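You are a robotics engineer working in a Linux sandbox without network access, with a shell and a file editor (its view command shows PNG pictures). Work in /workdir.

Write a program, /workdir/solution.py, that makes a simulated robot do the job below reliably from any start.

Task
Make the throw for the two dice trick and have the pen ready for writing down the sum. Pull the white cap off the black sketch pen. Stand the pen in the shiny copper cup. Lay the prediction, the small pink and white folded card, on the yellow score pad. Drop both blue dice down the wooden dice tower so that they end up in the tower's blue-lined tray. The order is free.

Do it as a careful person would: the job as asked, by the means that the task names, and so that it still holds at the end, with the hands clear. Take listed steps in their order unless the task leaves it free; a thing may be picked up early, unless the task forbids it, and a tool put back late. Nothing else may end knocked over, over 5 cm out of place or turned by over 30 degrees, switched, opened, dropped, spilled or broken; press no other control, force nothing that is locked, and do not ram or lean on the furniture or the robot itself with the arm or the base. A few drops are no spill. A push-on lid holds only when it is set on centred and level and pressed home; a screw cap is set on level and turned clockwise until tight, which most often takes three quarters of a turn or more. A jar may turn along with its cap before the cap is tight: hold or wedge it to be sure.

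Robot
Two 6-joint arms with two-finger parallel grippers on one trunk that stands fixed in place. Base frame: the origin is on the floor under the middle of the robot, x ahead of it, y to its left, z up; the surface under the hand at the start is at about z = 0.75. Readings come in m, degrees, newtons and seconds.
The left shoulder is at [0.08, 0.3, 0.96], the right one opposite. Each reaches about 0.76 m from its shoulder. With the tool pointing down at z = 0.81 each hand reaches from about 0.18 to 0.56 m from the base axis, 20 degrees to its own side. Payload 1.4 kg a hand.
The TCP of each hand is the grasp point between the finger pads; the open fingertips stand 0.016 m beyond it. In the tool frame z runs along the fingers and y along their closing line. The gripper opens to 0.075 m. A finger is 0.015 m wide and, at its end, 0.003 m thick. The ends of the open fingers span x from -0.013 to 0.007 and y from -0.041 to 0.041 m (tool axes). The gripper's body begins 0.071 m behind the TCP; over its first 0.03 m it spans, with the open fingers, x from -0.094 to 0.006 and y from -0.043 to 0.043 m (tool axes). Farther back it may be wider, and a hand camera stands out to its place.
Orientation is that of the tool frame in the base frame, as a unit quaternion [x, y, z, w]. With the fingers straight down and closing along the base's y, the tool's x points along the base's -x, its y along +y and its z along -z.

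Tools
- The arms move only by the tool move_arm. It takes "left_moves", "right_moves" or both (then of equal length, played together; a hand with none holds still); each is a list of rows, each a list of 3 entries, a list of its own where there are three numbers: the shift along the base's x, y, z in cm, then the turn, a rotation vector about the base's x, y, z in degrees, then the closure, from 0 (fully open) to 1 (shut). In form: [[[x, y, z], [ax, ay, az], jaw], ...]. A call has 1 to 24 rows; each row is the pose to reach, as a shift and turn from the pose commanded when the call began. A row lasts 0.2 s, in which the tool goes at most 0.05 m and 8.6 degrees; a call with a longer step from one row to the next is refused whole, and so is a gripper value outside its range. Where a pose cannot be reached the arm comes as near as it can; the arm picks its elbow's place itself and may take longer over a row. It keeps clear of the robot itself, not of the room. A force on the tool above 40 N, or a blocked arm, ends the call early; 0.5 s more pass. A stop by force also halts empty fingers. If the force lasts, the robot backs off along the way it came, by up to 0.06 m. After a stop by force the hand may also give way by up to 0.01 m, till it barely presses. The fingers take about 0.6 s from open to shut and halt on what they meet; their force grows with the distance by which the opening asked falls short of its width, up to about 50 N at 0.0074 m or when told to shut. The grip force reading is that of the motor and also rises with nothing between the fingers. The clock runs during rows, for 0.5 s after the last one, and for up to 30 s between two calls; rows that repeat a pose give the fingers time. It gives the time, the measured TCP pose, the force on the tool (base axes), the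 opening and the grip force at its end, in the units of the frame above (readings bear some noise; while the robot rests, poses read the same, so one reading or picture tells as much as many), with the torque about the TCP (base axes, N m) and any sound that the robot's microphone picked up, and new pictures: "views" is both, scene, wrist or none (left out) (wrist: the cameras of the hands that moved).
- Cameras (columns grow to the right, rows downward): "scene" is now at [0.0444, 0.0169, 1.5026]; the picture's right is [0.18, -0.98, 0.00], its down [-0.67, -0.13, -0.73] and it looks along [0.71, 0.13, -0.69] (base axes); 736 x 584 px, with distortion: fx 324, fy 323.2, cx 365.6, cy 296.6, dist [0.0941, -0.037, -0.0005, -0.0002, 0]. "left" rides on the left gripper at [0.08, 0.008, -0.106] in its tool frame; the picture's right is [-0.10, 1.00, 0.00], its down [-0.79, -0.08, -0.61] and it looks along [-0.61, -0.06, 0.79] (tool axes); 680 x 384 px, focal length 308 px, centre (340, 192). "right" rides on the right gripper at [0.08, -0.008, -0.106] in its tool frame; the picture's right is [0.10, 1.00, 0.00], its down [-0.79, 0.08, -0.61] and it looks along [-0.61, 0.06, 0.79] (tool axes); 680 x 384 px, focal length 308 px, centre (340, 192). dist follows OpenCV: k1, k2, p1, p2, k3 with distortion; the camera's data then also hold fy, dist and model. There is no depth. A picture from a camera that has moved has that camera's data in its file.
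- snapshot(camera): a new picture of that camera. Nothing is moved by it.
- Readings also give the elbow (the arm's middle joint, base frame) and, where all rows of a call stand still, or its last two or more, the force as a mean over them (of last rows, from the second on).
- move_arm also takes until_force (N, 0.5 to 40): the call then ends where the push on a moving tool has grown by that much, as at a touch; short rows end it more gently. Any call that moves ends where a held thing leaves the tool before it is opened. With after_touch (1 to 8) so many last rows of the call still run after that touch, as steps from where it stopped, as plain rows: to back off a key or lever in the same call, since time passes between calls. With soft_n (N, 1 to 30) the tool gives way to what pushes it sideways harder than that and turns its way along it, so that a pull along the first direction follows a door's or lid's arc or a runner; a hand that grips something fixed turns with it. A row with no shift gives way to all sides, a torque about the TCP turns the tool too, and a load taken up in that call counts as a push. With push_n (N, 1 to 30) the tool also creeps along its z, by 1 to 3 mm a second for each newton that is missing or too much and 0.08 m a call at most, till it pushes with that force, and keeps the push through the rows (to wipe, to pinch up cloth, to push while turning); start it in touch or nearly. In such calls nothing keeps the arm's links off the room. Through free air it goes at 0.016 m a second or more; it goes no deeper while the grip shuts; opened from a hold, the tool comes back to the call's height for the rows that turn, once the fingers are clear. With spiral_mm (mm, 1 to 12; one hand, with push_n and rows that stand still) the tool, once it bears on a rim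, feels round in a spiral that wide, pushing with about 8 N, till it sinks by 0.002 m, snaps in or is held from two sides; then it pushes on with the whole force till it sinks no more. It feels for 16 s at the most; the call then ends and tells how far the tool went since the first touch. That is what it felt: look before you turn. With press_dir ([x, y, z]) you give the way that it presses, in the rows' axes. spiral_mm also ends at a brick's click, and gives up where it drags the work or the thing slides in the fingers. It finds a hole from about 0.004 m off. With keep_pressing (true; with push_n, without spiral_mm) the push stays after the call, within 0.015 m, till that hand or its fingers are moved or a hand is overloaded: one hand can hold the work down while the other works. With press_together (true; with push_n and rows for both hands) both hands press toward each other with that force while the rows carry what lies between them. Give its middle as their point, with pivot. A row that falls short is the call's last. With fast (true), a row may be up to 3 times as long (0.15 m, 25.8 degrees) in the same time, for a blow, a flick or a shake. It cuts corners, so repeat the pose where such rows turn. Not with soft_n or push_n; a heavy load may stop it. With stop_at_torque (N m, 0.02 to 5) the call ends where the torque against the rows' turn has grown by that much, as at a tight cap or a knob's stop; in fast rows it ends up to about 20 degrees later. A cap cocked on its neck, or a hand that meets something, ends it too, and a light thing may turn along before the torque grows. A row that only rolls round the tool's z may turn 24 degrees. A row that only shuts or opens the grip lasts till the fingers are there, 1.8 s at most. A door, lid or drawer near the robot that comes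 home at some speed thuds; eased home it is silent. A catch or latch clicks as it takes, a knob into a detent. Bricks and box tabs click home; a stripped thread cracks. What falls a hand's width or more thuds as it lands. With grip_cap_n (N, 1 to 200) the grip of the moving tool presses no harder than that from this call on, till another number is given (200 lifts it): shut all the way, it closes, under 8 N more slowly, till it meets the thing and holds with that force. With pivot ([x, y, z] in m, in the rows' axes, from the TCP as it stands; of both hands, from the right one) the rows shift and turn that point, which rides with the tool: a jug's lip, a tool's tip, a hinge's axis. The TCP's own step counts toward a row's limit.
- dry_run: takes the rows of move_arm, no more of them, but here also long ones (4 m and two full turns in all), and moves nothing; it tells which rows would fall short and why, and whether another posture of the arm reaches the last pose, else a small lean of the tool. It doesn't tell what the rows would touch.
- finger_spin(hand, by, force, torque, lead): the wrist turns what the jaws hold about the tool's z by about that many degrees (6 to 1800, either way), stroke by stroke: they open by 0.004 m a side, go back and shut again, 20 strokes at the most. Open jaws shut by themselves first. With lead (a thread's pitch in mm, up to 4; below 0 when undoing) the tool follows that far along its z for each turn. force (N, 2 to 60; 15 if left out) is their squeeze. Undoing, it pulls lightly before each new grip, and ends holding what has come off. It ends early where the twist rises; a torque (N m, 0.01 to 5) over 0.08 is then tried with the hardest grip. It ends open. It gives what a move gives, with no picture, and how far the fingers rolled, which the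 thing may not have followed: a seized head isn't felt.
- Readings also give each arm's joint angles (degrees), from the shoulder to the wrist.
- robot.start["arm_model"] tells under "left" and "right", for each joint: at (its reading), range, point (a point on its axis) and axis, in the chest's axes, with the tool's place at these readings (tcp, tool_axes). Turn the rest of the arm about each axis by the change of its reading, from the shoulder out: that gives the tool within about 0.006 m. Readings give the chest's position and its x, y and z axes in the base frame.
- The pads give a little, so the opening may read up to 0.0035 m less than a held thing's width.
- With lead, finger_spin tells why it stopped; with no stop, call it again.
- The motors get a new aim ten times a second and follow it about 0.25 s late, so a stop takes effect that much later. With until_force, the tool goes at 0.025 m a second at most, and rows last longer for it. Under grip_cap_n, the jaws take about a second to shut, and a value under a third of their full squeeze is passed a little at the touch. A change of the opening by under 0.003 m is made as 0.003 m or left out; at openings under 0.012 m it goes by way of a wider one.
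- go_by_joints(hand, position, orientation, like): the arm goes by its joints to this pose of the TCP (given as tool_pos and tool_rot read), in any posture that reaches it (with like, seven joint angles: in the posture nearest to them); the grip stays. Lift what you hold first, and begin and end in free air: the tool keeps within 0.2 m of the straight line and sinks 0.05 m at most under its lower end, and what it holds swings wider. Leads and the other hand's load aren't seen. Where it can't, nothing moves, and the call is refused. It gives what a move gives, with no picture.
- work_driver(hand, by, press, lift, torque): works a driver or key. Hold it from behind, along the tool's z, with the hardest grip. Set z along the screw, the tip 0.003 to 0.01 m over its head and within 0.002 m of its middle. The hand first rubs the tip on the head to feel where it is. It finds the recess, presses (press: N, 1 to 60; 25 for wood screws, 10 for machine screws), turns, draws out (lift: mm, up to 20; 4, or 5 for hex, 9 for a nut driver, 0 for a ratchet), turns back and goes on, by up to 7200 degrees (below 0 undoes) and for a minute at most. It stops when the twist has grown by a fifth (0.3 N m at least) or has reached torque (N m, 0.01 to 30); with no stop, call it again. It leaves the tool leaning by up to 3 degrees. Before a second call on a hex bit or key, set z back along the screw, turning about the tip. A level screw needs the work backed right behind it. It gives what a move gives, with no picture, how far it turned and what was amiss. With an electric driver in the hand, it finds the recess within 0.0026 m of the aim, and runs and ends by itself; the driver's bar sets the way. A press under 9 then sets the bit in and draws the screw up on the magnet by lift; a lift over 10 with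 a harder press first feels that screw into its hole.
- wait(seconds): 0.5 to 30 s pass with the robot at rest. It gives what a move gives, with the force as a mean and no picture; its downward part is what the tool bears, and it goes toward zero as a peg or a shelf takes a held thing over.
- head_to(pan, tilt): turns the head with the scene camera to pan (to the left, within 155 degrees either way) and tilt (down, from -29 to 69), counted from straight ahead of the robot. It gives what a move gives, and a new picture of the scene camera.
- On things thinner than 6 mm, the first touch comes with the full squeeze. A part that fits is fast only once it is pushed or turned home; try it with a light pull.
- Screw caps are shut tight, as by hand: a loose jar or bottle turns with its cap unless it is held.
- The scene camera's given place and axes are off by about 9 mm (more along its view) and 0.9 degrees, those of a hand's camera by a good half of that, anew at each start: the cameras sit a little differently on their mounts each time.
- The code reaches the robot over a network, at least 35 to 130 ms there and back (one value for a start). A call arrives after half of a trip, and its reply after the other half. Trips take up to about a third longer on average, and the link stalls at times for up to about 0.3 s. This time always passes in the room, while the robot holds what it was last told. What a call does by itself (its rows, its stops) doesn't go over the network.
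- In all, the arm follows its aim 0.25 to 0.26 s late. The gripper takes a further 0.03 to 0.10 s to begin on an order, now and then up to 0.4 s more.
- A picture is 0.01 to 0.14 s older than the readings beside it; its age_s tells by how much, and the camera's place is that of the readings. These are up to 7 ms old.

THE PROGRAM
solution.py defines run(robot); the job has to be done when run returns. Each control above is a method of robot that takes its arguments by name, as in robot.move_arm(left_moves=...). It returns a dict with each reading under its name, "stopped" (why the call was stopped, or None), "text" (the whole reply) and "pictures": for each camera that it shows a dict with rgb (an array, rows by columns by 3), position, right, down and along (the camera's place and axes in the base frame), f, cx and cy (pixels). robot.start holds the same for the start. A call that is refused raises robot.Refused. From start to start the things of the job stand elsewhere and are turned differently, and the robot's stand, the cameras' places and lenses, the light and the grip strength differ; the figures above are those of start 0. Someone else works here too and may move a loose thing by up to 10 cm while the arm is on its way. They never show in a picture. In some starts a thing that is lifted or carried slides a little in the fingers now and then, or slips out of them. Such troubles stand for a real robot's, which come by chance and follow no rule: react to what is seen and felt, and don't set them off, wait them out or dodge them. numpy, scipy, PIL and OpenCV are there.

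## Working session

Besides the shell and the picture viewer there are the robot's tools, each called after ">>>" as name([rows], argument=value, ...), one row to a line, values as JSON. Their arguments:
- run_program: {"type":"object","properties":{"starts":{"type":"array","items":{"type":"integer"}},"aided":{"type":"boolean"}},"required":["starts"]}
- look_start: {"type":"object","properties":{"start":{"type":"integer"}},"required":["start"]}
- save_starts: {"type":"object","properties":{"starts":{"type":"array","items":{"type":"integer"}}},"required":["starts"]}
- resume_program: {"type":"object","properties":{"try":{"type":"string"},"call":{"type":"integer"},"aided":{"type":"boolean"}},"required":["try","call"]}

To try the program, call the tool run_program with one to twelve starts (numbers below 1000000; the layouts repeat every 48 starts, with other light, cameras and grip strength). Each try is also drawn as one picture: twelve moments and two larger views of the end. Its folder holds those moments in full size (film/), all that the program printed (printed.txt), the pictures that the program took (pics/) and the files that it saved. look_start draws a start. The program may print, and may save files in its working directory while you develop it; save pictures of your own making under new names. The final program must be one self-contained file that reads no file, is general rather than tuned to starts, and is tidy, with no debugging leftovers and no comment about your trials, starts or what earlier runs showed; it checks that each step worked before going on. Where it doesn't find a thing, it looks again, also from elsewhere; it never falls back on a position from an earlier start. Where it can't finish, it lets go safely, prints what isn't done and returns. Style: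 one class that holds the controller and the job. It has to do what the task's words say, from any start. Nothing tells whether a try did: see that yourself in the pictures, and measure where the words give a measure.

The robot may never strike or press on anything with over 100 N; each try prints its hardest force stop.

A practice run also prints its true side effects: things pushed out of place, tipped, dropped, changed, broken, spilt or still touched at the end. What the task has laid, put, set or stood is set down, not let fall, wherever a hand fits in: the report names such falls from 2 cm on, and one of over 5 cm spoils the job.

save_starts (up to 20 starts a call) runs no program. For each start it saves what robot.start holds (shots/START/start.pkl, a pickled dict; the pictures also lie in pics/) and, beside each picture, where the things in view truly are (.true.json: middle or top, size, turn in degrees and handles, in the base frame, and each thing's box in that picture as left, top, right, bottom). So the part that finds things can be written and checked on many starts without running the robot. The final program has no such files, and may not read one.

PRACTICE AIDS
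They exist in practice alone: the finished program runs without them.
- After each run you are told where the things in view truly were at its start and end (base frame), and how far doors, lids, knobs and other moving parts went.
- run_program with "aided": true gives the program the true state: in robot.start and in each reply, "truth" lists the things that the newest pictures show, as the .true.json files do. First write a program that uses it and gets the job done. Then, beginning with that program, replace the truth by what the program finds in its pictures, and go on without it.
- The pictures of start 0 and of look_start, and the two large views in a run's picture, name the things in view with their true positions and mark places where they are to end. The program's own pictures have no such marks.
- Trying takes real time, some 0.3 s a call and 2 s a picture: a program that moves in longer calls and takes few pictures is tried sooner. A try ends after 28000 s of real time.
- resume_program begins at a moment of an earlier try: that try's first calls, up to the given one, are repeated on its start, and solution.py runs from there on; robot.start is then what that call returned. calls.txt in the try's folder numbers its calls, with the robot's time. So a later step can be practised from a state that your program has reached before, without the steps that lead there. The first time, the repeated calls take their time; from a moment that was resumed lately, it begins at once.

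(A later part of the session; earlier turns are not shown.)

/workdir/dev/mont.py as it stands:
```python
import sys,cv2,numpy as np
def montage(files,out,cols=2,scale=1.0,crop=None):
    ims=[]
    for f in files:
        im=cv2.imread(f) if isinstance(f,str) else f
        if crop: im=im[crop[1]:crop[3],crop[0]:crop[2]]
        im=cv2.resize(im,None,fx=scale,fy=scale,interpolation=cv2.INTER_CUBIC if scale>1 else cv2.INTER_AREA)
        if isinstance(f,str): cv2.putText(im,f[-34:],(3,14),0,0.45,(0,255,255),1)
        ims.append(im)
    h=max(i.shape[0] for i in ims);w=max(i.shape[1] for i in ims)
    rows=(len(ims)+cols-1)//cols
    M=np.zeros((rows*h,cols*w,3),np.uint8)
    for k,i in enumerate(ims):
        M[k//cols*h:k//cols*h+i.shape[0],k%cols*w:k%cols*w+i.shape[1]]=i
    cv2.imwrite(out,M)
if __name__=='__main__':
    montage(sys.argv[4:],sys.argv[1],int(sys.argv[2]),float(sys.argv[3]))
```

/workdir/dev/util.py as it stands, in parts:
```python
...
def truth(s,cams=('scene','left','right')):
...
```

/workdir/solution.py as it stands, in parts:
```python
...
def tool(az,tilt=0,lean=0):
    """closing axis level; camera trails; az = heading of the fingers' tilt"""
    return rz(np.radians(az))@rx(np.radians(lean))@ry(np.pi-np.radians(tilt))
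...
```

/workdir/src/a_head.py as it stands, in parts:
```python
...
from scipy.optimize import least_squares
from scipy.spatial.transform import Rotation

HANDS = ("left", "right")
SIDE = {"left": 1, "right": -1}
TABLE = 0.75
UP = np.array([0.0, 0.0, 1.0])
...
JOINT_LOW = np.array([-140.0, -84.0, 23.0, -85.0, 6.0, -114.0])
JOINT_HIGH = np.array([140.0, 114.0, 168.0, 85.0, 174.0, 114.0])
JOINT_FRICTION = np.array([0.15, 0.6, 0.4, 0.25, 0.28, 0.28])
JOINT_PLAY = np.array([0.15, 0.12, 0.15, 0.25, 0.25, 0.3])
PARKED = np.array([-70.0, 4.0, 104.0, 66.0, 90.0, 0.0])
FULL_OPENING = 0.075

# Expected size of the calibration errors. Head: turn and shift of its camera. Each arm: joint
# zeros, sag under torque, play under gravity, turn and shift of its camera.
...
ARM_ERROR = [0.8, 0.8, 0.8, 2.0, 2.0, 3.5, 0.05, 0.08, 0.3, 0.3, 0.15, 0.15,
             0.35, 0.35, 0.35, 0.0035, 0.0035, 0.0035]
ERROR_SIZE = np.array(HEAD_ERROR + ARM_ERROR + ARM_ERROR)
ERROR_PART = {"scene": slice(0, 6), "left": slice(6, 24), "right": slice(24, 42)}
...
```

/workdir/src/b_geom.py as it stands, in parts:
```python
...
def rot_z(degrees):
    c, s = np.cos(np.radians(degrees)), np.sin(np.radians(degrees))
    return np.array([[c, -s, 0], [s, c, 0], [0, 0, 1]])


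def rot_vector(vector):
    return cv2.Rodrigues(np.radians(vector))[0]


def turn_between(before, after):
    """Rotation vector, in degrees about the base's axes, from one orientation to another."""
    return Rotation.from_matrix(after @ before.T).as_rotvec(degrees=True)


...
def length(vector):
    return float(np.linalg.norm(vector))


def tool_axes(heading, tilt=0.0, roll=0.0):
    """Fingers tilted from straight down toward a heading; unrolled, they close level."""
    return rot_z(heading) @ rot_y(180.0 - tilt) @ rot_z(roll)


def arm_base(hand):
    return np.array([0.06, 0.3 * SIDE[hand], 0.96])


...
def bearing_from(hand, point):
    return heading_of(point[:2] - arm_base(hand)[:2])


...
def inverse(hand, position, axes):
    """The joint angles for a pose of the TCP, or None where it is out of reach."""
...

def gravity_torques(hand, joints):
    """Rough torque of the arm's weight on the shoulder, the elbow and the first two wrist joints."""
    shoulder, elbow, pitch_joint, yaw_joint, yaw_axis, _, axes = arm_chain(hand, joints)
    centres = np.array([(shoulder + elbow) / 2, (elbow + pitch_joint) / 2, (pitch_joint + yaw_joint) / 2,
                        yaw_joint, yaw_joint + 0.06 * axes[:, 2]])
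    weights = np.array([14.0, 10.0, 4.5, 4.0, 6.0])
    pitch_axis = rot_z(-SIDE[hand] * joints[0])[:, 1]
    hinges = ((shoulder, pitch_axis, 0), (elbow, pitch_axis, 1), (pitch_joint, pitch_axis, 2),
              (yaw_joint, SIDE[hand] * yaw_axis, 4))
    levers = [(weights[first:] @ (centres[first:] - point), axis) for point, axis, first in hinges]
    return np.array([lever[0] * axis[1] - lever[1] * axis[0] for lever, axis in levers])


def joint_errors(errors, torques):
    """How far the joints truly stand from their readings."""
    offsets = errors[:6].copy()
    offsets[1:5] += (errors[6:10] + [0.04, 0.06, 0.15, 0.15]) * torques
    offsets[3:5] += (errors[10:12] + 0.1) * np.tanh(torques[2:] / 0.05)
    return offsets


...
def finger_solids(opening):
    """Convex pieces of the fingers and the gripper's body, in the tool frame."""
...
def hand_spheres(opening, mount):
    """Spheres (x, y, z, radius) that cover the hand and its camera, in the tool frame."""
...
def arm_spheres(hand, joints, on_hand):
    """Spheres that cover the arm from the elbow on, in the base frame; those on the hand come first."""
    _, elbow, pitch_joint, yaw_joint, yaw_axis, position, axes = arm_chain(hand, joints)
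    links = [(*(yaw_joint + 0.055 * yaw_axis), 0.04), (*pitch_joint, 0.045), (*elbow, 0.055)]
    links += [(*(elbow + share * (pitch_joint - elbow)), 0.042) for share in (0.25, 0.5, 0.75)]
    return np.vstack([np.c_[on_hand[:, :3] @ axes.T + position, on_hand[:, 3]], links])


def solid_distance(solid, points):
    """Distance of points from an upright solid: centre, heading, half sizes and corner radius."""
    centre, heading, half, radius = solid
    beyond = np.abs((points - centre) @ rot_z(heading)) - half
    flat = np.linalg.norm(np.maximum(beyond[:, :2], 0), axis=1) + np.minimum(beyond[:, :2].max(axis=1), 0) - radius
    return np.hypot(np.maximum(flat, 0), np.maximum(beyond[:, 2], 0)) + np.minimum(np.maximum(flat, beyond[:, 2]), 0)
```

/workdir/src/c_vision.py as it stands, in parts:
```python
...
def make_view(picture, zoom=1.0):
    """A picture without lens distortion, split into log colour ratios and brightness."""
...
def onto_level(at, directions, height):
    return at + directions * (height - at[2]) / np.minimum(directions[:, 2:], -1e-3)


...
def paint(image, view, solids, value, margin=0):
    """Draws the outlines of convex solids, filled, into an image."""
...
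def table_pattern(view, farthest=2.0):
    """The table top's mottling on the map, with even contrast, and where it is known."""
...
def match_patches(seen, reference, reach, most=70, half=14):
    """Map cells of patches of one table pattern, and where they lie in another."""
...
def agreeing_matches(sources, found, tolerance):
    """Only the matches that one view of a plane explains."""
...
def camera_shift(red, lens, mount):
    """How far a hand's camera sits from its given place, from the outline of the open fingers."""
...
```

```bash
cd /workdir; python3 - <<'E'
import re
s=open('src/a_head.py').read()
s=s.replace("0.35, 0.35, 0.35, 0.0035, 0.0035, 0.0035]","0.35, 0.35, 0.35, 0.004, 0.004, 0.005]")
s=s.replace("from scipy.spatial.transform import Rotation","from scipy.sparse.csgraph import dijkstra\nfrom scipy.spatial.transform import Rotation")
s+='''
# The things. A place is (x, y, height of the underside, heading).
DIE = 0.018
CUP_RIM, CUP_FOOT, CUP_HEIGHT, CUP_FLOOR = 0.039, 0.022, 0.081, 0.004
PAD_HALF, PAD_HEIGHT = (0.0525, 0.074), 0.008
CARD_HALF, LEAF_LENGTH, LEAF_SLOPE = (0.022, 0.0145), 0.029, 60.0
PEN_LENGTH, PEN_RADIUS, BARREL_END = 0.128, 0.004, 0.104
CAP_LENGTH, CAP_RADIUS = 0.034, 0.005
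TOWER_HALF, TOWER_HEIGHT, SHAFT_START, TRAY_HEIGHT = (0.056, 0.135), 0.23, 0.023, 0.035
'''
open('src/a_head.py','w').write(s)
E
cat > src/e_core.py <<'E'


class DiceTrick:
    """Controls the robot and does the job."""

    def __init__(self, robot):
        self.robot = robot
        self.reading = robot.start
        self.random = np.random.default_rng(0)
        self.errors = np.zeros(len(ERROR_SIZE))
        self.certainty = np.diag(1 / ERROR_SIZE)
        self.play = {hand: np.zeros(6) for hand in HANDS}
        self.aim = {hand: self.read_joints(hand) for hand in HANDS}
        self.friction = {hand: JOINT_FRICTION.copy() for hand in HANDS}
        self.closure = {hand: 0.0 for hand in HANDS}
        self.load = {hand: np.zeros((0, 4)) for hand in HANDS}
        self.given_mount = {hand: self.read_mount(hand) for hand in HANDS}
        self.given_head = None
        self.backdrop = None
        self.places = {}

    # ------------------------------------------------------------------------ calibration

    def read_joints(self, hand):
        return np.delete(np.array(self.reading[hand + "_joint angles"], float), 2)

    def read_mount(self, hand):
        picture = self.reading["pictures"][hand]
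        axes = Rotation.from_quat(self.reading[hand + "_tool_rot"]).as_matrix()
        return ((np.array(picture["position"]) - self.reading[hand + "_tool_pos"]) @ axes,
                np.array([picture["right"], picture["down"], picture["along"]]) @ axes)

    def opening(self, hand):
        return self.reading[hand + "_width"]

    def offsets(self, hand, joints):
        return joint_errors(self.errors[ERROR_PART[hand]], gravity_torques(hand, joints)) + self.play[hand]

    def joints(self, hand):
        read = self.read_joints(hand)
        return read + self.offsets(hand, read)

    def pose(self, hand):
        return forward(hand, self.joints(hand))

    def mount(self, hand):
        """Place and axes of a hand's camera in the tool frame."""
        errors, (at, axes) = self.errors[ERROR_PART[hand]], self.given_mount[hand]
        return at + errors[15:], axes @ rot_vector(errors[12:15]).T

    def camera(self, name):
        """Place and axes of a camera in the base frame."""
        if name == "scene":
            errors, (at, axes) = self.errors[ERROR_PART[name]], self.given_head
            return {"at": at + errors[3:] @ axes, "axes": axes @ rot_vector(errors[:3]).T}
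        (position, tool), (at, axes) = self.pose(name), self.mount(name)
        return {"at": position + tool @ at, "axes": axes @ tool.T}

    def refine(self, hand, misfit):
        """Fits the errors, and the present play of one arm, to a measurement and to all earlier ones.

        Returns the square root of the errors' information matrix with the measurement in it.
        """
        before, sizes = self.errors.copy(), np.r_[JOINT_PLAY, ERROR_SIZE]

        def residuals(values):
            self.play[hand], self.errors = np.split(values * sizes, [6])
            return np.r_[values[:6], self.certainty @ (self.errors - before), misfit()]

        fit = least_squares(residuals, np.r_[np.zeros(6), before] / sizes, method="lm", xtol=1e-4, ftol=1e-4)
        residuals(fit.x)
        return np.linalg.qr(fit.jac / sizes, mode="r")[6:, 6:]

    def calibrate_mount(self, hand, views):
        """Measures the camera's place on the hand from pictures of the open fingers."""
        shift, quality = camera_shift(np.mean([view["red"] for view in views], axis=0), views[0]["lens"],
                                      (self.given_mount[hand][0], self.mount(hand)[1]))
        seen = self.fingertips_seen(self.given_mount[hand][0] + shift, self.mount(hand)[1])
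        if quality > 0.1:
            self.certainty = self.refine(
                hand, lambda: ((self.fingertips_seen(*self.mount(hand)) - seen) / [0.0004, 0.0004, 0.0015]).ravel())
        return quality > 0.1

    @staticmethod
    def fingertips_seen(at, axes):
        return (-at) @ axes.T

    def register(self, hand, view):
        """Refines the calibration by laying a hand's picture of the table over the head's."""
        before = self.errors.copy()
        for reach, tolerance in ((32, 4.0), (6, 1.2)):
            view.update(self.camera(hand))
            self.backdrop.update(self.camera("scene"))
            seen, known = agreeing_matches(*match_patches(table_pattern(view, 0.42), table_pattern(self.backdrop), reach),
                                           tolerance)
            self.errors = before
            if not len(seen):
                self.play[hand] = np.zeros(6)
                certainty = self.certainty
                continue
            lines = {hand: (seen - view["at"]) @ view["axes"].T,
                     "scene": (known - self.backdrop["at"]) @ self.backdrop["axes"].T}
            noise = np.sqrt(len(seen) / 10) * (0.0007 + 0.004 * np.linalg.norm(seen - view["at"], axis=1))[:, None]

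            def misfit():
                ends = [onto_level(camera["at"], lines[name] @ camera["axes"], TABLE)
                        for name in lines for camera in [self.camera(name)]]
                return ((ends[0] - ends[1])[:, :2] / noise).ravel()

            certainty = self.refine(hand, misfit)
        self.certainty = certainty
        view.update(self.camera(hand))
        return len(seen)

    def look(self, hand):
        """A hand's picture with its true camera pose; the fingers in it are marked as not valid."""
        view = make_view(self.robot.snapshot(camera=hand)["pictures"][hand])
        at, axes = self.mount(hand)
        paint(view["valid"], {"at": at, "axes": axes, "lens": view["lens"]}, finger_solids(self.opening(hand)), 0, 4)
        view["matches"] = self.register(hand, view)
        return view
E
cat > src/f_motion.py <<'E'

    # ------------------------------------------------------------------------ motion

    def obstacles(self, without=()):
        return [solid for name, place in self.places.items() if name not in without for solid in bounds(name, place)]

    def clearance_test(self, hand, opening=None, without=(), load=None, table=True):
        """A function of the joint angles that tells how far the arm and its load are from everything else."""
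        other = HANDS[hand == "left"]
        opening = self.opening(hand) if opening is None else opening
        on_hand = np.vstack([hand_spheres(opening, self.mount(hand)), self.load[hand] if load is None else load])
        partner = arm_spheres(other, self.joints(other), hand_spheres(self.opening(other), self.mount(other)))
        solids = self.obstacles(without) + [TRUNK]

        def clearance(joints):
            spheres = arm_spheres(hand, joints, on_hand)
            centres, radii = spheres[:, :3], spheres[:, 3]
            gaps = [(cdist(centres, partner[:, :3]) - partner[:, 3]).min(axis=1)]
            gaps += [solid_distance(solid, centres) for solid in solids] + [centres[:, 2] - TABLE] * table
            return float((np.min(gaps, axis=0) - radii).min())

        return clearance

    def route(self, hand, goal):
        """Joint waypoints from here to a goal that keep clear of everything, or None."""
        start, clearance = self.joints(hand), self.clearance_test(hand)
        ends = [(forward(hand, joints), clearance(joints)) for joints in (start, goal)]

        def is_free(joints):
            position = forward(hand, joints)[0]
            need = min(gap - 0.003 + 0.25 * length(position - pose[0]) for pose, gap in ends)
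            return clearance(joints) > min(need, 0.03)

        nodes = [start, goal]
        for ((position, axes), _), rise, back in product(ends, (0.04, 0.1), (0.0, 0.05, 0.12)):
            nodes.append(solve(hand, position + rise * UP - back * axes[:, 2], axes))
        for extra in (0, 40, 150):
            for _ in range(extra):
                bearing, out, height, tilt, roll = self.random.uniform([-80, 0.2, 0.9, 0, -90], [50, 0.55, 1.15, 80, 90])
                bearing *= -SIDE[hand]
                position = np.r_[(arm_base(hand) + out * rot_z(bearing)[:, 0])[:2], height]
                nodes.append(solve(hand, position, tool_axes(bearing, tilt, roll * (1 - tilt / 90))))
            nodes = nodes[:2] + [joints for joints in nodes[2:] if joints is not None and is_free(joints)]
            costs, checked = cdist(nodes * JOINT_SWEEP, nodes * JOINT_SWEEP) + 0.02, set()
            while np.isfinite((search := dijkstra(costs, indices=1, return_predecessors=True))[0][0]):
                order = [0]
                while order[-1] != 1:
                    order.append(search[1][order[-1]])
                for i, j in zip(order, order[1:]):
                    if (i, j) not in checked:
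                        steps = np.linspace(nodes[i], nodes[j], int(costs[i, j] / 0.012) + 2)[1:-1]
                        if not all(map(is_free, self.random.permutation(steps))):
                            costs[i, j] = costs[j, i] = 0
                            break
                        checked.add((i, j))
                else:
                    return [nodes[i] for i in order[1:]]
        return None

    def send(self, hand, aims, **options):
        """One call of the robot, with a row for each set of joint aims."""
        position, axes = forward(hand, self.aim[hand])
        rows = [[(100 * (to - position)).tolist(), turn_between(axes, turned).tolist(), self.closure[hand]]
                for to, turned in (forward(hand, aim) for aim in aims)]
        self.reading = self.robot.move_arm(**{hand + "_moves": rows}, **options)
        self.aim[hand] = self.read_joints(hand) if self.reading["stopped"] else aims[-1]
        return self.reading["stopped"]

    def drive(self, hand, waypoints, pace=1.0, **options):
        """Follows true joint waypoints, with a lead against friction; returns why it was stopped, if it was."""
        first = self.read_joints(hand)
        path, aims, way = [first], [self.aim[hand]], np.zeros(6)
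        for joints in waypoints:
            joints = joints - self.offsets(hand, joints)
            count = int(np.abs(joints - path[-1]).max() / 1.5) + 1
            moving = np.abs(joints - path[-1]) > 0.04
            way = np.where(moving, np.sign(joints - path[-1]), way)
            lead = np.where(moving, way * self.friction[hand], aims[-1] - path[-1])
            path += list(np.linspace(path[-1], joints, count + 1)[1:])
            aims += [joints + lead for joints in path[-count:]]
        poses = [forward(hand, aim) for aim in aims]
        efforts = np.cumsum([0] + [max(length(b[0] - a[0]) / 0.04, length(turn_between(a[1], b[1])) / 7.5, 1e-6) / pace
                                   for a, b in zip(poses, poses[1:])])
        left = np.r_[0, 0.08, 0.35, np.arange(0.9, efforts[-1])]
        stations = efforts[-1] - left[left < efforts[-1]][::-1]
        rows = np.stack([np.interp(stations, efforts, column) for column in np.transpose(aims)], axis=1)
        for part in np.array_split(rows, (len(rows) + 23) // 24):
            if stopped := self.send(hand, part, **options):
                return stopped
        self.last_way = way
        return None

    def settle(self, hand, joints, tolerance=0.0015):
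        """Corrects what friction has left of a move."""
        for _ in range(3):
            if length(self.pose(hand)[0] - forward(hand, joints)[0]) < tolerance:
                break
            self.drive(hand, [joints])

    def travel(self, hand, goal):
        """Goes to joint angles by a free route."""
        waypoints = self.route(hand, goal)
        if waypoints is None:
            raise RuntimeError(f"the {hand} arm finds no free way")
        self.play[hand] = np.zeros(6)
        if self.drive(hand, waypoints):
            raise RuntimeError(f"the {hand} arm was stopped on its way")

    def grip(self, hand, opening, force=None):
        """Opens or shuts the fingers and returns the opening that they reach."""
        self.closure[hand] = float(np.clip(1 - opening / FULL_OPENING, 0, 1))
        self.send(hand, [self.aim[hand]] * 2, **({} if force is None else {"grip_cap_n": force}))
        return self.opening(hand)
E
cat > src/d_things.py <<'E'


# ---------------------------------------------------------------------------- things

def upright_box(place, low, high):
    low, high = np.array(low), np.array(high)
    return place[:3] + rot_z(place[3]) @ (low + high) / 2, place[3], (high - low) / 2, 0.0


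def bounds(name, place):
    """Upright solids that cover a thing."""
    if name == "cup":
        return [(place[:3] + CUP_HEIGHT / 2 * UP, 0.0, CUP_HEIGHT / 2 * UP, CUP_RIM)]
    x, y = TOWER_HALF
    boxes = {"tower": [((-x, SHAFT_START, 0), (x, y, TOWER_HEIGHT)), ((-x, -y, 0), (x, y, TRAY_HEIGHT))],
             "pad": [((-PAD_HALF[0], -PAD_HALF[1], 0), (*PAD_HALF, PAD_HEIGHT))],
             "card": [((-CARD_HALF[0], -CARD_HALF[1], 0), (*CARD_HALF, LEAF_LENGTH))],
             "die": [((-DIE / 2, -DIE / 2, 0), (DIE / 2, DIE / 2, DIE))]}[name.split()[0]]
    return [upright_box(place, low, high) for low, high in boxes]
E
python3 - <<'E'
s=open('/workdir/src/a_head.py').read()
s=s.replace("from scipy.spatial.transform import Rotation","from scipy.spatial.distance import cdist\nfrom scipy.spatial.transform import Rotation")
s=s.replace("PARKED =","JOINT_SWEEP = np.radians([0.55, 0.55, 0.45, 0.25, 0.18, 0.11])\nPARKED =")
s=s.replace("FULL_OPENING = 0.075\n","FULL_OPENING = 0.075\nTRUNK = (np.array([0.0, 0.0, 0.8]), 0.0, np.array([0.08, 0.2, 0.8]), 0.02)\n")
open('/workdir/src/a_head.py','w').write(s)
s=open('/workdir/src/b_geom.py').read()
s=s.replace('''def gravity_torques''','''def solve(hand, position, axes):
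    """The joint angles for a pose of the TCP, or None where they would leave their ranges."""
    joints = inverse(hand, position, axes)
    return joints if joints is not None and (JOINT_LOW < joints).all() and (joints < JOINT_HIGH).all() else None


def gravity_torques''')
open('/workdir/src/b_geom.py','w').write(s)
E
cat > dev/build.sh <<'E'
#!/bin/bash
# usage: build.sh [extra dev files]; concatenates the sources
cd /workdir; cat src/[a-y]_*.py > /tmp/core.py
if [ $# -eq 0 ]; then cat /tmp/core.py src/z_run.py > solution.py; else cat /tmp/core.py dev/rec.py "$@" > solution.py; fi
python3 -m py_compile solution.py
E
chmod +x dev/build.sh
cat > dev/rec.py <<'E'


import pickle, sys, time, json, traceback
np.set_printoptions(precision=4, suppress=True, linewidth=200)
class Rec:
    """dev: records all calls"""
    def __init__(s, robot):
        s._r = robot; s.start = robot.start; s.Refused = robot.Refused; s.log = [('start', {}, robot.start)]
    def __getattr__(s, n):
        f = getattr(s._r, n)
        def g(**k):
            try: r = f(**k)
            except s._r.Refused as e:
                s.log.append((n, k, {'refused': str(e)})); raise
            s.log.append((n, k, r)); return r
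        return g
    def save(s): pickle.dump(s.log, open('log.pkl', 'wb'))
def start_no():
    import os
    return int(os.getcwd().split('start')[-1].split('_')[0])
def true_places(s):
    sys.path.insert(0, '/workdir/dev')
    import util
    T = util.truth(s); P = {}
    for n, k in (('tower', 'dice tower'), ('cup', 'conjuring cup'), ('pad', 'score pad'), ('card', 'folded card')):
        t = T[k][0]; P[n] = np.array([*t['centre'][:2], TABLE, t['yaw']])
    for i, t in enumerate(T['blue die']): P[f'die {i}'] = np.array([*t['centre'][:2], TABLE, t['yaw']])
    return P, T
E
cat > dev/exp4.py <<'E'
def run(robot):
    robot = Rec(robot)
    try:
        d = DiceTrick(robot); s = start_no(); P, T = true_places(s); d.places = P
        def go(h, q, direct=False):
            a0 = d.read_joints(h)
            d.drive(h, [q]) if direct else d.travel(h, q)
            lag = d.aim[h] - d.read_joints(h)
            print(h[0], 'move', (d.read_joints(h)-a0).round(0), 'lag*way', (lag*d.last_way).round(2), 'way', d.last_way.astype(int), 'err', ((d.pose(h)[0]-forward(h, q)[0])*1e3).round(1))
        for h in HANDS:
            go(h, solve(h, np.array([0.27, 0.3*SIDE[h], 0.93]), tool_axes(0)), True); go(h, PARKED, True)
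        d.reading = robot.head_to(pan=0, tilt=55); pic = d.reading['pictures']['scene']
        d.backdrop = make_view(pic, 2.0); d.given_head = d.backdrop['at'], d.backdrop['axes']
        views = []
        def look(h, tag):
            t0 = time.time(); v = d.look(h); p, R = d.pose(h)
            print('   look', tag, v['matches'], 'play', d.play[h].round(2), 'dq', d.errors[ERROR_PART[h]][:6].round(1), 'head', d.errors[:3].round(2), (d.errors[3:6]*1e3).round(0), 't', round(time.time()-t0, 2))
            views.append(dict(tag=tag, hand=h, at=v['at'], axes=v['axes'], call=len(robot.log)-1, pose=(p, R), mount=d.mount(h))); return v
        for h in HANDS:
            vs = []
            for p, hd, tl in (((0.30, 0.28, 0.92), 0, 0), ((0.34, 0.1, 0.88), -50, 5), ((0.3, 0.3, 0.86), 30, -10), ((0.36, 0.15, 0.9), 20, 10)):
                q = solve(h, np.array(p)*[1, SIDE[h], 1], tool_axes(hd*SIDE[h], tl))
                if q is None or d.clearance_test(h)(q) < 0.04: print('skip', p); continue
                go(h, q); vs.append(look(h, 'cal'))
                if len(vs) == 2: print('mount', d.calibrate_mount(h, vs), (d.errors[ERROR_PART[h]][15:]*1e3).round(1))
            targets = {n: p[:3]+[0, 0, 0.01] for n, p in P.items() if n != 'tower'}
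            targets['cup'][2] = 0.85; targets['pen'] = np.array(T['black sketch pen'][0]['centre'])
            targets['tower'] = P['tower'][:3] + rot_z(P['tower'][3]) @ [0, 0.08, 0.24]; targets['tray'] = P['tower'][:3] + rot_z(P['tower'][3]) @ [0, -0.06, 0.08]
            for n, p in targets.items():
                if (h == 'right') != (n in ('tower', 'tray')) and n[:3] not in ('die', 'pen'): continue
                cl = d.clearance_test(h); q = None
                for tl, dh in product(range(0, 70, 8), (0, 20, -20, 40, -40)):
                    R = tool_axes(bearing_from(h, p)+dh, tl); q0 = solve(h, p, R); q1 = solve(h, p-0.06*R[:, 2], R)
                    if q0 is not None and q1 is not None and cl(q1) > 0.02: q = q1; break
                if q is None: print('no view', n); continue
                go(h, q); look(h, n)
                go(h, solve(h, p-0.035*R[:, 2], R), True); look(h, n)
                for k in range(2): go(h, solve(h, p-0.035*R[:, 2], R), True)
            go(h, PARKED)
        pickle.dump(dict(views=views, head=d.camera('scene'), errors=d.errors), open('views.pkl', 'wb'))
    finally:
        robot.save()
E
dev/build.sh dev/exp4.py
```

```text
(no output)
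```

>>> run_program(starts=[1])

```text
start 1: the program ran to its end; ended at 91 s after 65 calls; force stops 0; side effects: none; picture: runs/009_start1/film.png
truly, at the start (base frame, m): black sketch pen middle [0.395, 0.044, 0.755], turned -85.0 degrees; copper cup top [0.523, 0.268, 0.754], turned 41.0 degrees; folded card middle [0.425, 0.218, 0.75], turned -178.0 degrees; score pad middle [0.648, 0.022, 0.754], turned -123.0 degrees; blue die middle [0.395, -0.07, 0.759], turned 75.0 degrees; dice tower middle [0.677, -0.336, 0.865], turned 23.0 degrees; blue die middle [0.715, -0.148, 0.759], turned -17.0 degrees; folded card leaf middle [0.425, 0.225, 0.764], turned to 0.3 degrees (shut -50.0, open 120.0); conjuring cup middle [0.523, 0.268, 0.79], turned 41.0 degrees; pen cap middle [0.39, 0.101, 0.755], turned -85.0 degrees; dice drawer middle [0.479, 0.5, 0.643], slid to 0.0 (shut 0.0, open 0.3); white die middle [0.585, 0.595, 0.758], turned -40.0 degrees; paper drawer middle [0.479, -0.6, 0.643], slid to 0.0 (shut 0.0, open 0.3); white die middle [0.55, 0.65, 0.758], turned -78.0 degrees; dice tray middle [0.395, 0.685, 0.769], turned -88.0 degrees; white die middle [0.615, 0.65, 0.758], turned -110.0 degrees
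truly, at the end (base frame, m): black sketch pen middle [0.395, 0.044, 0.755], turned -85.0 degrees; copper cup top [0.523, 0.268, 0.754], turned 41.0 degrees; folded card middle [0.425, 0.218, 0.75], turned -178.0 degrees; score pad middle [0.648, 0.022, 0.754], turned -123.0 degrees; blue die middle [0.395, -0.07, 0.759], turned 75.0 degrees; dice tower middle [0.677, -0.336, 0.865], turned 23.0 degrees; blue die middle [0.715, -0.148, 0.759], turned -17.0 degrees; dice tray middle [0.395, 0.685, 0.769], turned -88.0 degrees; paper drawer middle [0.479, -0.6, 0.643], slid to 0.0 (shut 0.0, open 0.3); white die middle [0.55, 0.65, 0.758], turned -78.0 degrees; dice drawer middle [0.479, 0.5, 0.643], slid to 0.0 (shut 0.0, open 0.3)
truly, parts that move: folded card leaf turns from -50 (shut) to 120 (open) degrees: 0.3 at the start, 0.3 to 0.3 on the way, 0.3 at the end; dice drawer slides from 0 (shut) to 300 (open) mm: 0 at the start, 0 to 0 on the way, 0 at the end; paper drawer slides from 0 (shut) to 300 (open) mm: 0 at the start, 0 to 0 on the way, 0 at the end; card box flap turns from 0 (shut) to 90 (open) degrees: 37 at the start, 37 to 37 on the way, 37 at the end; card box tongue turns from 0 (shut) to 95 (open) degrees: -7 at the start, -7 to -7 on the way, -7 at the end; dice cage turns from 0 (shut) to 180 (open) degrees: 0 at the start, 0 to 0 on the way, 0 at the end
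 0. -0. -0.  0.] lag*way [ 0.11  0.6   0.11  0.12 -0.    0.  ] way [-1 -1  1 -1  0  0] err [-1.6 -0.9 -0.9]
no view die 1
r move [ 11.  24. -53.  27.   0.  -0.] lag*way [ 0.23  0.76 -0.28  0.42  0.11  0.26] way [ 1  1 -1  1  1 -1] err [2.9 1.3 3.8]
   look pen 68 play [-0.04  0.86  0.93  1.29 -0.24  0.1 ] dq [ 0.3  0.8 -4.6  6.6  1.2 -0.8] head [ 0.1   0.52 -1.23] [-2.  2.  7.] t 1.15
r move [ -0.  -5.  11. -10.  -0.  -0.] lag*way [0.2  1.18 0.42 0.59 0.13 0.26] way [-1 -1  1 -1 -1 -1] err [-3.1 -2.  -3.9]
   look pen 64 play [ 0.13 -0.97 -1.11 -1.53  0.   -0.18] dq [-0.2  0.  -3.9  6.6  0.7 -1.7] head [ 0.17  0.46 -0.87] [-1.  2. 11.] t 0.93
r move [0. 2. 4. 2. 0. 1.] lag*way [ 0.07  2.07 -1.95  1.23  0.35  0.51] way [1 1 1 1 1 1] err [-1.8 -0.9  2.7]
r move [-0.  1. -3.  1.  0.  0.] lag*way [ 0.13  0.67  0.05 -0.07  0.25  0.51] way [-1  1 -1  1  1  1] err [ 0.5 -0.2  2.2]
r move [-42. -33.   9. -19.  -0.  -0.] lag*way [0.18 0.32 0.82 0.85 0.01 0.44] way [-1 -1  1 -1 -1  1] err [-1.7  0.8  4.2]
   look tower 20 play [ 0.13 -0.02 -0.01  0.03 -0.32  0.16] dq [ 0.3 -0.1 -3.7  6.5  0.7 -0.8] head [ 0.13  0.46 -1.24] [-2.  4.  9.] t 1.44
r move [-1.  4. -2. -2.  0. -1.] lag*way [0.15 0.85 0.71 0.02 0.41 0.22] way [-1  1 -1 -1  1 -1] err [-0.1  0.3  1.2]
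   look tower 15 play [ 0.08 -0.06 -0.07 -0.08 -0.28  0.29] dq [ 0.6 -0.2 -3.6  6.6  0.7 -0.4] head [ 0.13  0.47 -1.36] [-3.  4.  9.] t 0.85
r move [-0.  0. -0.  0.  0. -0.] lag*way [0.22 0.59 0.19 0.17 0.09 0.23] way [-1  1 -1  1  1 -1] err [0.2 0.1 1.2]
r move [ 0.  0.  1. -0. -0.  0.] lag*way [ 0.22  0.   -0.09  0.03  0.37  0.23] way [-1  0  1 -1 -1  1] err [-0.2  0.4 -3.5]
r move [-23.  11.  21. -35. -41. -35.] lag*way [0.07 0.78 0.85 0.96 0.34 0.31] way [-1  1  1 -1 -1 -1] err [-0.2 -0.9  3.5]
   look tray 0 play [0. 0. 0. 0. 0. 0.] dq [ 0.6 -0.2 -3.6  6.6  0.7 -0.4] head [ 0.13  0.47 -1.36] [-3.  4.  9.] t 1.14
r move [ 2.  4. -5. -1.  1.  2.] lag*way [0.03 0.87 0.47 0.13 0.19 0.36] way [ 1  1 -1 -1  1  1] err [0.9 0.8 2.9]
   look tray 0 play [0. 0. 0. 0. 0. 0.] dq [ 0.6 -0.2 -3.6  6.6  0.7 -0.4] head [ 0.13  0.47 -1.36] [-3.  4.  9.] t 0.79
r move [-0.  0.  0. -0. -0.  0.] lag*way [0.07 0.77 0.57 0.47 0.17 0.16] way [-1  1 -1  1 -1  1] err [ 0.2 -0.6  1.6]
r move [ 0.  0.  0. -0.  0.  0.] lag*way [-0.07  0.77  0.67  0.57  0.19  0.4 ] way [ 1  1 -1  1  1 -1] err [0.7 2.2 1. ]
r move [-52. -55.  47.  47.  39.  34.] lag*way [ 0.42  0.38  0.35  0.43  0.21 -0.08] way [-1 -1  1  1  1  1] err [ 1.4 -0.1  0.8]
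```

```bash
cd /workdir; cut -c1-190 runs/009_start1/printed.txt | head -90
```

```text
l move [  0. -30.  25.   5.  -0.   0.] lag*way [0.05 0.29 0.31 0.06 0.28 0.28] way [ 1 -1  1  1 -1  1] err [-1.2 -0.4  0.9]
l move [-70.   7. -14.   2.   0.  -0.] lag*way [-0.05  0.78  0.9   0.23 -0.    0.  ] way [-1  1 -1  1  0  0] err [-2.  -1.8 -1.3]
r move [ -0. -30.  25.   5.   0.   0.] lag*way [0.45 0.29 0.41 0.06 0.28 0.58] way [ 1 -1  1  1  1  1] err [-0.7 -1.3  1.2]
r move [-70.   7. -15.   2.   0.   0.] lag*way [ 0.15  0.58  0.5   0.03 -0.    0.38] way [-1  1 -1  1  0  1] err [-1.4  1.  -0.4]
skip (0.3, 0.28, 0.92)
skip (0.34, 0.1, 0.88)
l move [ 63.  14.  11. -10.  -4.  23.] lag*way [0.34 0.01 0.76 0.18 0.25 0.16] way [ 1  1  1 -1 -1  1] err [ 1.5  0.8 -1.5]
   look cal 70 play [-0.02  0.    0.    0.02 -0.04  0.  ] dq [-0.4  0.   0.1  1.  -2.3  0.2] head [-0.39 -0.14 -0.34] [ 3. -0.  6.] t 0.92
skip (0.36, 0.15, 0.9)
l move [ 11.  30. -63.  14.   6. -23.] lag*way [0.53 0.56 0.54 0.35 0.54 0.17] way [ 1  1 -1  1  1 -1] err [-0.   2.3 -0.9]
   look cup 68 play [-0.06 -0.02 -0.02 -0.    0.07 -0.  ] dq [-1.1 -0.1  0.3  1.8 -2.2 -1. ] head [-0.18  0.35 -0.61] [2. 2. 6.] t 1.22
l move [ 1.  2.  2. -5.  0.  1.] lag*way [0.46 0.13 1.55 1.15 0.41 0.51] way [ 1  1  1 -1  1  1] err [0.7 2.2 1.4]
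   look cup 70 play [-0.06 -0.   -0.    0.02  0.11 -0.04] dq [-1.3 -0.1  0.3  2.  -2.2 -1.3] head [-0.09  0.39 -0.66] [2. 2. 5.] t 0.86
l move [ 0. -0.  1. -1.  0.  0.] lag*way [0.33 0.92 0.34 0.37 0.15 0.35] way [ 1 -1  1 -1  1  1] err [-1.2  1.9 -2.7]
l move [ 0. -0. -0. -0. -0.  0.] lag*way [0.23 0.82 0.26 0.07 0.11 0.35] way [ 1 -1 -1 -1 -1  1] err [ 1.   0.1 -1.2]
l move [ 22.  11.   3. -47.   0.   0.] lag*way [ 0.02  0.96  0.31  0.27  0.06 -0.  ] way [ 1  1  1 -1  1  0] err [-0.1 -1.2  3.1]
   look pad 49 play [ 0.12  0.01  0.02  0.11  0.04 -0.28] dq [-1.3 -0.2 -0.   2.6 -1.9 -1.8] head [ 0.26  0.53 -0.83] [ 2.  1. 12.] t 1.26
l move [-0.  7. -9.  2. -0.  0.] lag*way [ 0.24  0.79 -0.29 -0.32  0.29  0.17] way [-1  1 -1  1 -1  1] err [ 1.  -1.6  5.1]
   look pad 47 play [ 0.08  0.05  0.05  0.04  0.09 -0.24] dq [-1.4 -0.1 -0.1  2.5 -1.9 -2. ] head [ 0.29  0.53 -0.88] [ 1.  1. 14.] t 0.86
l move [-0.  0.  0. -0. -0.  0.] lag*way [-0.    0.67  0.79  0.53  0.2   0.  ] way [ 0 -1  1 -1 -1  0] err [0.7 0.4 1. ]
l move [ 0.  0.  1. -0.  0.  0.] lag*way [ 0.04  0.67  0.19  0.13 -0.04  0.  ] way [ 1 -1  1 -1  1  0] err [-1.  0. -2.]
l move [-15. -27.  37.  31.  -0.  18.] lag*way [-0.   -0.01  1.34  0.64  0.11  0.27] way [-1  1  1 -1 -1  1] err [ 2.   0.1 -0.4]
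   look card 67 play [ 0.04  0.01  0.01  0.01 -0.03 -0.04] dq [-1.4 -0.1 -0.1  2.5 -1.9 -2. ] head [ 0.28  0.52 -0.88] [ 1.  1. 14.] t 1.12
l move [ 0.  2.  3. -5.  0.  0.] lag*way [0.07 0.78 0.18 0.18 0.3  0.24] way [ 1  1  1 -1  1  1] err [-1.2 -0.4  0.5]
   look card 65 play [-0.05  0.01 -0.02 -0.08  0.05  0.02] dq [-1.4 -0.1 -0.1  2.5 -1.9 -2. ] head [ 0.26  0.48 -0.89] [ 1.  1. 14.] t 0.82
l move [ 0.  0. -0.  0. -0. -0.] lag*way [ 0.    0.37  0.22 -0.12  0.14  0.16] way [ 0  1 -1  1 -1 -1] err [-1.7 -0.5 -0.5]
l move [-0. -0.  0. -0.  0.  0.] lag*way [-0.08  0.73  0.48  0.42  0.32  0.3 ] way [-1 -1  1 -1  1  1] err [-0.8  1.5 -0.3]
l move [ 37.  19. -43.  15.   0. -18.] lag*way [ 0.19  0.56 -0.28 -0.4   0.07  0.27] way [ 1  1 -1  1  1 -1] err [0.8 0.5 2.6]
   look die 0 65 play [-0.13  0.27  0.25  0.15  0.42 -0.08] dq [-1.4 -0.4 -0.1  2.6 -1.8 -2. ] head [ 0.12  0.53 -0.87] [-1.  0.  9.] t 1.23
l move [ 0.  2.  2. -4. -1.  0.] lag*way [ 0.1   0.67  0.12  0.17  0.18 -0.  ] way [ 1  1  1 -1 -1  0] err [-1.2  0.2 -0.6]
   look die 0 60 play [-0.14  0.21  0.2   0.11  0.33 -0.14] dq [-1.3 -0.7 -0.1  2.6 -1.8 -1.9] head [ 0.01  0.56 -0.86] [-1. -0.  6.] t 0.83
l move [-0.  0. -0.  0.  0.  0.] lag*way [ 0.03  0.64  0.41 -0.04  0.25  0.14] way [-1  1 -1  1  1  1] err [-0.1  1.6  0.3]
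l move [ 0.  0.  0. -1.  0. -0.] lag*way [ 0.07  0.44 -0.   -0.56  0.    0.22] way [ 1  1  0 -1  0 -1] err [ 0.5 -1.4 -2.8]
no view die 1
l move [-11. -12.  20.   2.   0.   0.] lag*way [0.13 0.96 0.11 0.07 0.09 0.  ] way [-1 -1  1 -1  1  1] err [-1.5  1.7 -3.6]
   look pen 67 play [ 0.11  0.12  0.11 -0.01  0.18 -0.08] dq [-1.3 -0.8 -0.1  2.5 -1.8 -1.9] head [-0.01  0.57 -0.87] [-1. -0.  7.] t 1.19
l move [ 0.  1.  2. -4. -0.  0.] lag*way [ 0.25  0.97 -0.25  0.04  0.3   0.5 ] way [-1  1  1 -1 -1 -1] err [-2.4  0.7  0.3]
   look pen 63 play [-0.    0.13  0.14  0.06  0.2  -0.03] dq [-1.3 -0.8  0.   2.4 -1.7 -1.9] head [-0.03  0.56 -0.86] [-1. -0.  7.] t 0.9
l move [ 0.  0. -0.  0.  0. -0.] lag*way [-0.    0.72  0.85  0.28  0.36  0.28] way [ 0  1 -1  1 -1 -1] err [-2.4  1.2 -0.6]
l move [ 0.  0.  0.  0. -0.  0.] lag*way [ 0.25  0.62  0.85  0.    0.26 -0.  ] way [-1  1 -1  0 -1  0] err [-2.9  1.1 -1.3]
l move [-108.  -48.   32.   10.    1.   -1.] lag*way [ 0.14  1.15  0.64  0.3  -0.29 -0.28] way [-1 -1  1  1  1 -1] err [-1.5  1.9 -1.6]
skip (0.3, 0.28, 0.92)
skip (0.34, 0.1, 0.88)
r move [ 63.  13.  13. -10.  -4.  23.] lag*way [ 0.54  0.61 -0.14 -0.02  0.25  0.56] way [ 1  1  1 -1 -1  1] err [-2.4 -1.5 -1.6]
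   look cal 70 play [ 0.    0.01 -0.01  0.04  0.01 -0.01] dq [ 0.1  0.3 -0.3  2.5  0.5 -0.8] head [ 0.04  0.56 -1.46] [-1.  3.  6.] t 0.88
skip (0.36, 0.15, 0.9)
r move [ 42.  29. -40.  -2.   4. -22.] lag*way [ 0.26  0.97  0.64 -0.16  0.11  0.33] way [ 1  1 -1 -1  1 -1] err [ 1.4 -0.5  1.4]
   look die 0 70 play [-0.01 -0.01  0.01  0.09  0.03 -0.05] dq [-0.2 -0.  -0.4  3.6  1.  -0.8] head [ 0.03  0.57 -1.64] [-1.  3.  6.] t 1.24
r move [ 0.  3.  2. -5. -1.  0.] lag*way [0.01 0.72 0.54 0.53 0.35 0.17] way [ 1  1  1 -1 -1  1] err [-1.   0.3  1.6]
   look die 0 69 play [-0.05 -0.03 -0.    0.07  0.11 -0.1 ] dq [-0.3 -0.  -0.4  3.7  1.1 -1. ] head [ 0.01  0.54 -1.69] [-1.  4.  5.] t 0.79
r move [ 0.  0.  0.  0. -0.  0.] lag*way [0.09 0.5  0.51 0.62 0.25 0.3 ] way [ 1  1  1 -1 -1  1] err [-1.8 -0.7  0.1]
r move [-0. -0.  0. -0. -0.  0.] lag*way [ 0.11  0.6   0.11  0.12 -0.    0.  ] way [-1 -1  1 -1  0  0] err [-1.6 -0.9 -0.9]
no view die 1
r move [ 11.  24. -53.  27.   0.  -0.] lag*way [ 0.23  0.76 -0.28  0.42  0.11  0.26] way [ 1  1 -1  1  1 -1] err [2.9 1.3 3.8]
   look pen 68 play [-0.04  0.86  0.93  1.29 -0.24  0.1 ] dq [ 0.3  0.8 -4.6  6.6  1.2 -0.8] head [ 0.1   0.52 -1.23] [-2.  2.  7.] t 1.15
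r move [ -0.  -5.  11. -10.  -0.  -0.] lag*way [0.2  1.18 0.42 0.59 0.13 0.26] way [-1 -1  1 -1 -1 -1] err [-3.1 -2.  -3.9]
   look pen 64 play [ 0.13 -0.97 -1.11 -1.53  0.   -0.18] dq [-0.2  0.  -3.9  6.6  0.7 -1.7] head [ 0.17  0.46 -0.87] [-1.  2. 11.] t 0.93
r move [0. 2. 4. 2. 0. 1.] lag*way [ 0.07  2.07 -1.95  1.23  0.35  0.51] way [1 1 1 1 1 1] err [-1.8 -0.9  2.7]
r move [-0.  1. -3.  1.  0.  0.] lag*way [ 0.13  0.67  0.05 -0.07  0.25  0.51] way [-1  1 -1  1  1  1] err [ 0.5 -0.2  2.2]
r move [-42. -33.   9. -19.  -0.  -0.] lag*way [0.18 0.32 0.82 0.85 0.01 0.44] way [-1 -1  1 -1 -1  1] err [-1.7  0.8  4.2]
   look tower 20 play [ 0.13 -0.02 -0.01  0.03 -0.32  0.16] dq [ 0.3 -0.1 -3.7  6.5  0.7 -0.8] head [ 0.13  0.46 -1.24] [-2.  4.  9.] t 1.44
r move [-1.  4. -2. -2.  0. -1.] lag*way [0.15 0.85 0.71 0.02 0.41 0.22] way [-1  1 -1 -1  1 -1] err [-0.1  0.3  1.2]
   look tower 15 play [ 0.08 -0.06 -0.07 -0.08 -0.28  0.29] dq [ 0.6 -0.2 -3.6  6.6  0.7 -0.4] head [ 0.13  0.47 -1.36] [-3.  4.  9.] t 0.85
r move [-0.  0. -0.  0.  0. -0.] lag*way [0.22 0.59 0.19 0.17 0.09 0.23] way [-1  1 -1  1  1 -1] err [0.2 0.1 1.2]
r move [ 0.  0.  1. -0. -0.  0.] lag*way [ 0.22  0.   -0.09  0.03  0.37  0.23] way [-1  0  1 -1 -1  1] err [-0.2  0.4 -3.5]
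r move [-23.  11.  21. -35. -41. -35.] lag*way [0.07 0.78 0.85 0.96 0.34 0.31] way [-1  1  1 -1 -1 -1] err [-0.2 -0.9  3.5]
   look tray 0 play [0. 0. 0. 0. 0. 0.] dq [ 0.6 -0.2 -3.6  6.6  0.7 -0.4] head [ 0.13  0.47 -1.36] [-3.  4.  9.] t 1.14
r move [ 2.  4. -5. -1.  1.  2.] lag*way [0.03 0.87 0.47 0.13 0.19 0.36] way [ 1  1 -1 -1  1  1] err [0.9 0.8 2.9]
   look tray 0 play [0. 0. 0. 0. 0. 0.] dq [ 0.6 -0.2 -3.6  6.6  0.7 -0.4] head [ 0.13  0.47 -1.36] [-3.  4.  9.] t 0.79
r move [-0.  0.  0. -0. -0.  0.] lag*way [0.07 0.77 0.57 0.47 0.17 0.16] way [-1  1 -1  1 -1  1] err [ 0.2 -0.6  1.6]
r move [ 0.  0.  0. -0.  0.  0.] lag*way [-0.07  0.77  0.67  0.57  0.19  0.4 ] way [ 1  1 -1  1  1 -1] err [0.7 2.2 1. ]
r move [-52. -55.  47.  47.  39.  34.] lag*way [ 0.42  0.38  0.35  0.43  0.21 -0.08] way [-1 -1  1  1  1  1] err [ 1.4 -0.1  0.8]
```

```bash
cd /workdir; cat > dev/load.py <<'E'
import sys;sys.path.insert(0,'/workdir/dev')
from util import *
import glob as _g
exec(''.join(open(f).read() for f in sorted(_g.glob('/workdir/src/[a-y]_*.py'))))
def LOG(run): return pickle.load(open(f'/workdir/runs/{run}/log.pkl','rb'))
E
cat > /tmp/a.py <<'E'
exec(open('/workdir/dev/load.py').read())
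L=LOG('009_start1');last=L[0][2]
m={}
for h in HANDS:
    P,R=pose(last,h);m[h]=(last['pictures'][h]['position']-P)@R
for i,(n,k,r) in enumerate(L):
    if n=='snapshot':
        h=k['camera'];P,R=pose(last,h);p=r['pictures'][h]
        print(i,h,((p['position']-(P+R@m[h]))*1e3).round(1),p['age_s'],last[h+'_joint angles'],last[h+'_force'],list(r.keys()) if i<8 else '')
    else: last=r
E
python3 /tmp/a.py
```

```text
7 left [-0.1  0.3  0.2] 0.029 [-7.0, 17.2, 0.0, 115.6, 56.2, 86.0, 23.0] [-0.6, 1.2, 0.1] ['stopped', 'text', 'taken', 'pictures']
9 left [-0.1 -0.   0. ] 0.047 [4.0, 46.9, 0.0, 52.8, 70.3, 92.0, -0.3] [-12.6, 0.6, -3.1] 
11 left [0.2 0.1 0. ] 0.019 [4.8, 48.7, 0.0, 55.2, 65.7, 92.0, 0.8] [-2.8, 0.9, 1.0] 
15 left [-0.  -0.   0.1] 0.028 [26.7, 59.9, 0.0, 59.5, 17.4, 92.4, 1.8] [-0.1, -0.5, 2.1] 
17 left [0.6 0.7 0.1] 0.023 [26.6, 66.7, 0.0, 50.3, 19.1, 91.9, 2.2] [1.6, -1.5, 0.8] 
21 left [ 0.1 -0.2  0.1] 0.039 [11.8, 39.4, 0.0, 88.1, 49.6, 91.7, 19.9] [0.2, -0.5, 0.0] 
23 left [ 0.1  0.1 -0.1] 0.028 [12.0, 41.1, 0.0, 91.2, 44.7, 91.9, 20.0] [-0.2, 0.2, 1.5] 
27 left [ 0.6  0.3 -0.2] 0.038 [49.2, 60.3, 0.0, 48.2, 60.3, 92.1, 2.0] [-0.9, 1.3, 0.2] 
29 left [ 0.5  0.3 -0.1] 0.023 [49.4, 62.4, 0.0, 49.8, 56.0, 91.3, 2.0] [3.6, -3.6, 1.9] 
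33 left [0.5 0.2 0.3] 0.016 [38.7, 50.7, 0.0, 70.0, 56.8, 92.0, 2.2] [4.9, -4.8, -0.8] 
35 left [-0.3  0.8 -1.1] 0.045 [38.7, 52.0, 0.0, 72.3, 52.7, 91.6, 2.2] [3.4, -5.1, 1.4] 
40 right [ 0.7 -0.5 -0.1] 0.032 [-7.2, 16.6, 0.0, 116.5, 56.0, 86.0, 22.6] [1.1, -0.2, 1.7] 
42 right [-0.3  0.6  0.4] 0.043 [34.3, 45.3, 0.0, 76.4, 54.5, 89.7, 0.8] [-4.8, -4.4, 0.9] 
44 right [-0.3  0.6  0. ] 0.041 [34.8, 48.3, 0.0, 78.2, 49.7, 89.0, 1.0] [1.8, 0.9, 0.9] 
48 right [-0.4  0.   1.7] 0.015 [46.0, 72.7, 0.0, 25.8, 76.6, 89.1, 1.0] [-6.6, -7.6, -0.3] 
50 right [0.6 1.7 1.6] 0.017 [45.6, 67.5, 0.0, 37.0, 66.9, 88.9, 0.7] [0.8, 2.8, -0.7] 
54 right [0.1 0.1 0.4] 0.018 [3.9, 38.2, 0.0, 47.3, 50.4, 89.0, 1.5] [5.6, 1.5, 2.2] 
56 right [ 0.3 -0.1  0.7] 0.027 [3.2, 42.3, 0.0, 45.4, 47.9, 89.5, 0.6] [-14.4, 0.0, -5.4] 
60 right [-0.   0.3  0.8] 0.046 [-20.1, 53.4, 0.0, 66.3, 13.2, 48.9, -34.5] [0.4, -0.1, 3.0] 
62 right [-0.7  0.7  0.8] 0.028 [-18.2, 57.9, 0.0, 61.4, 12.1, 50.1, -33.0] [-8.5, 3.1, 1.6] 
```

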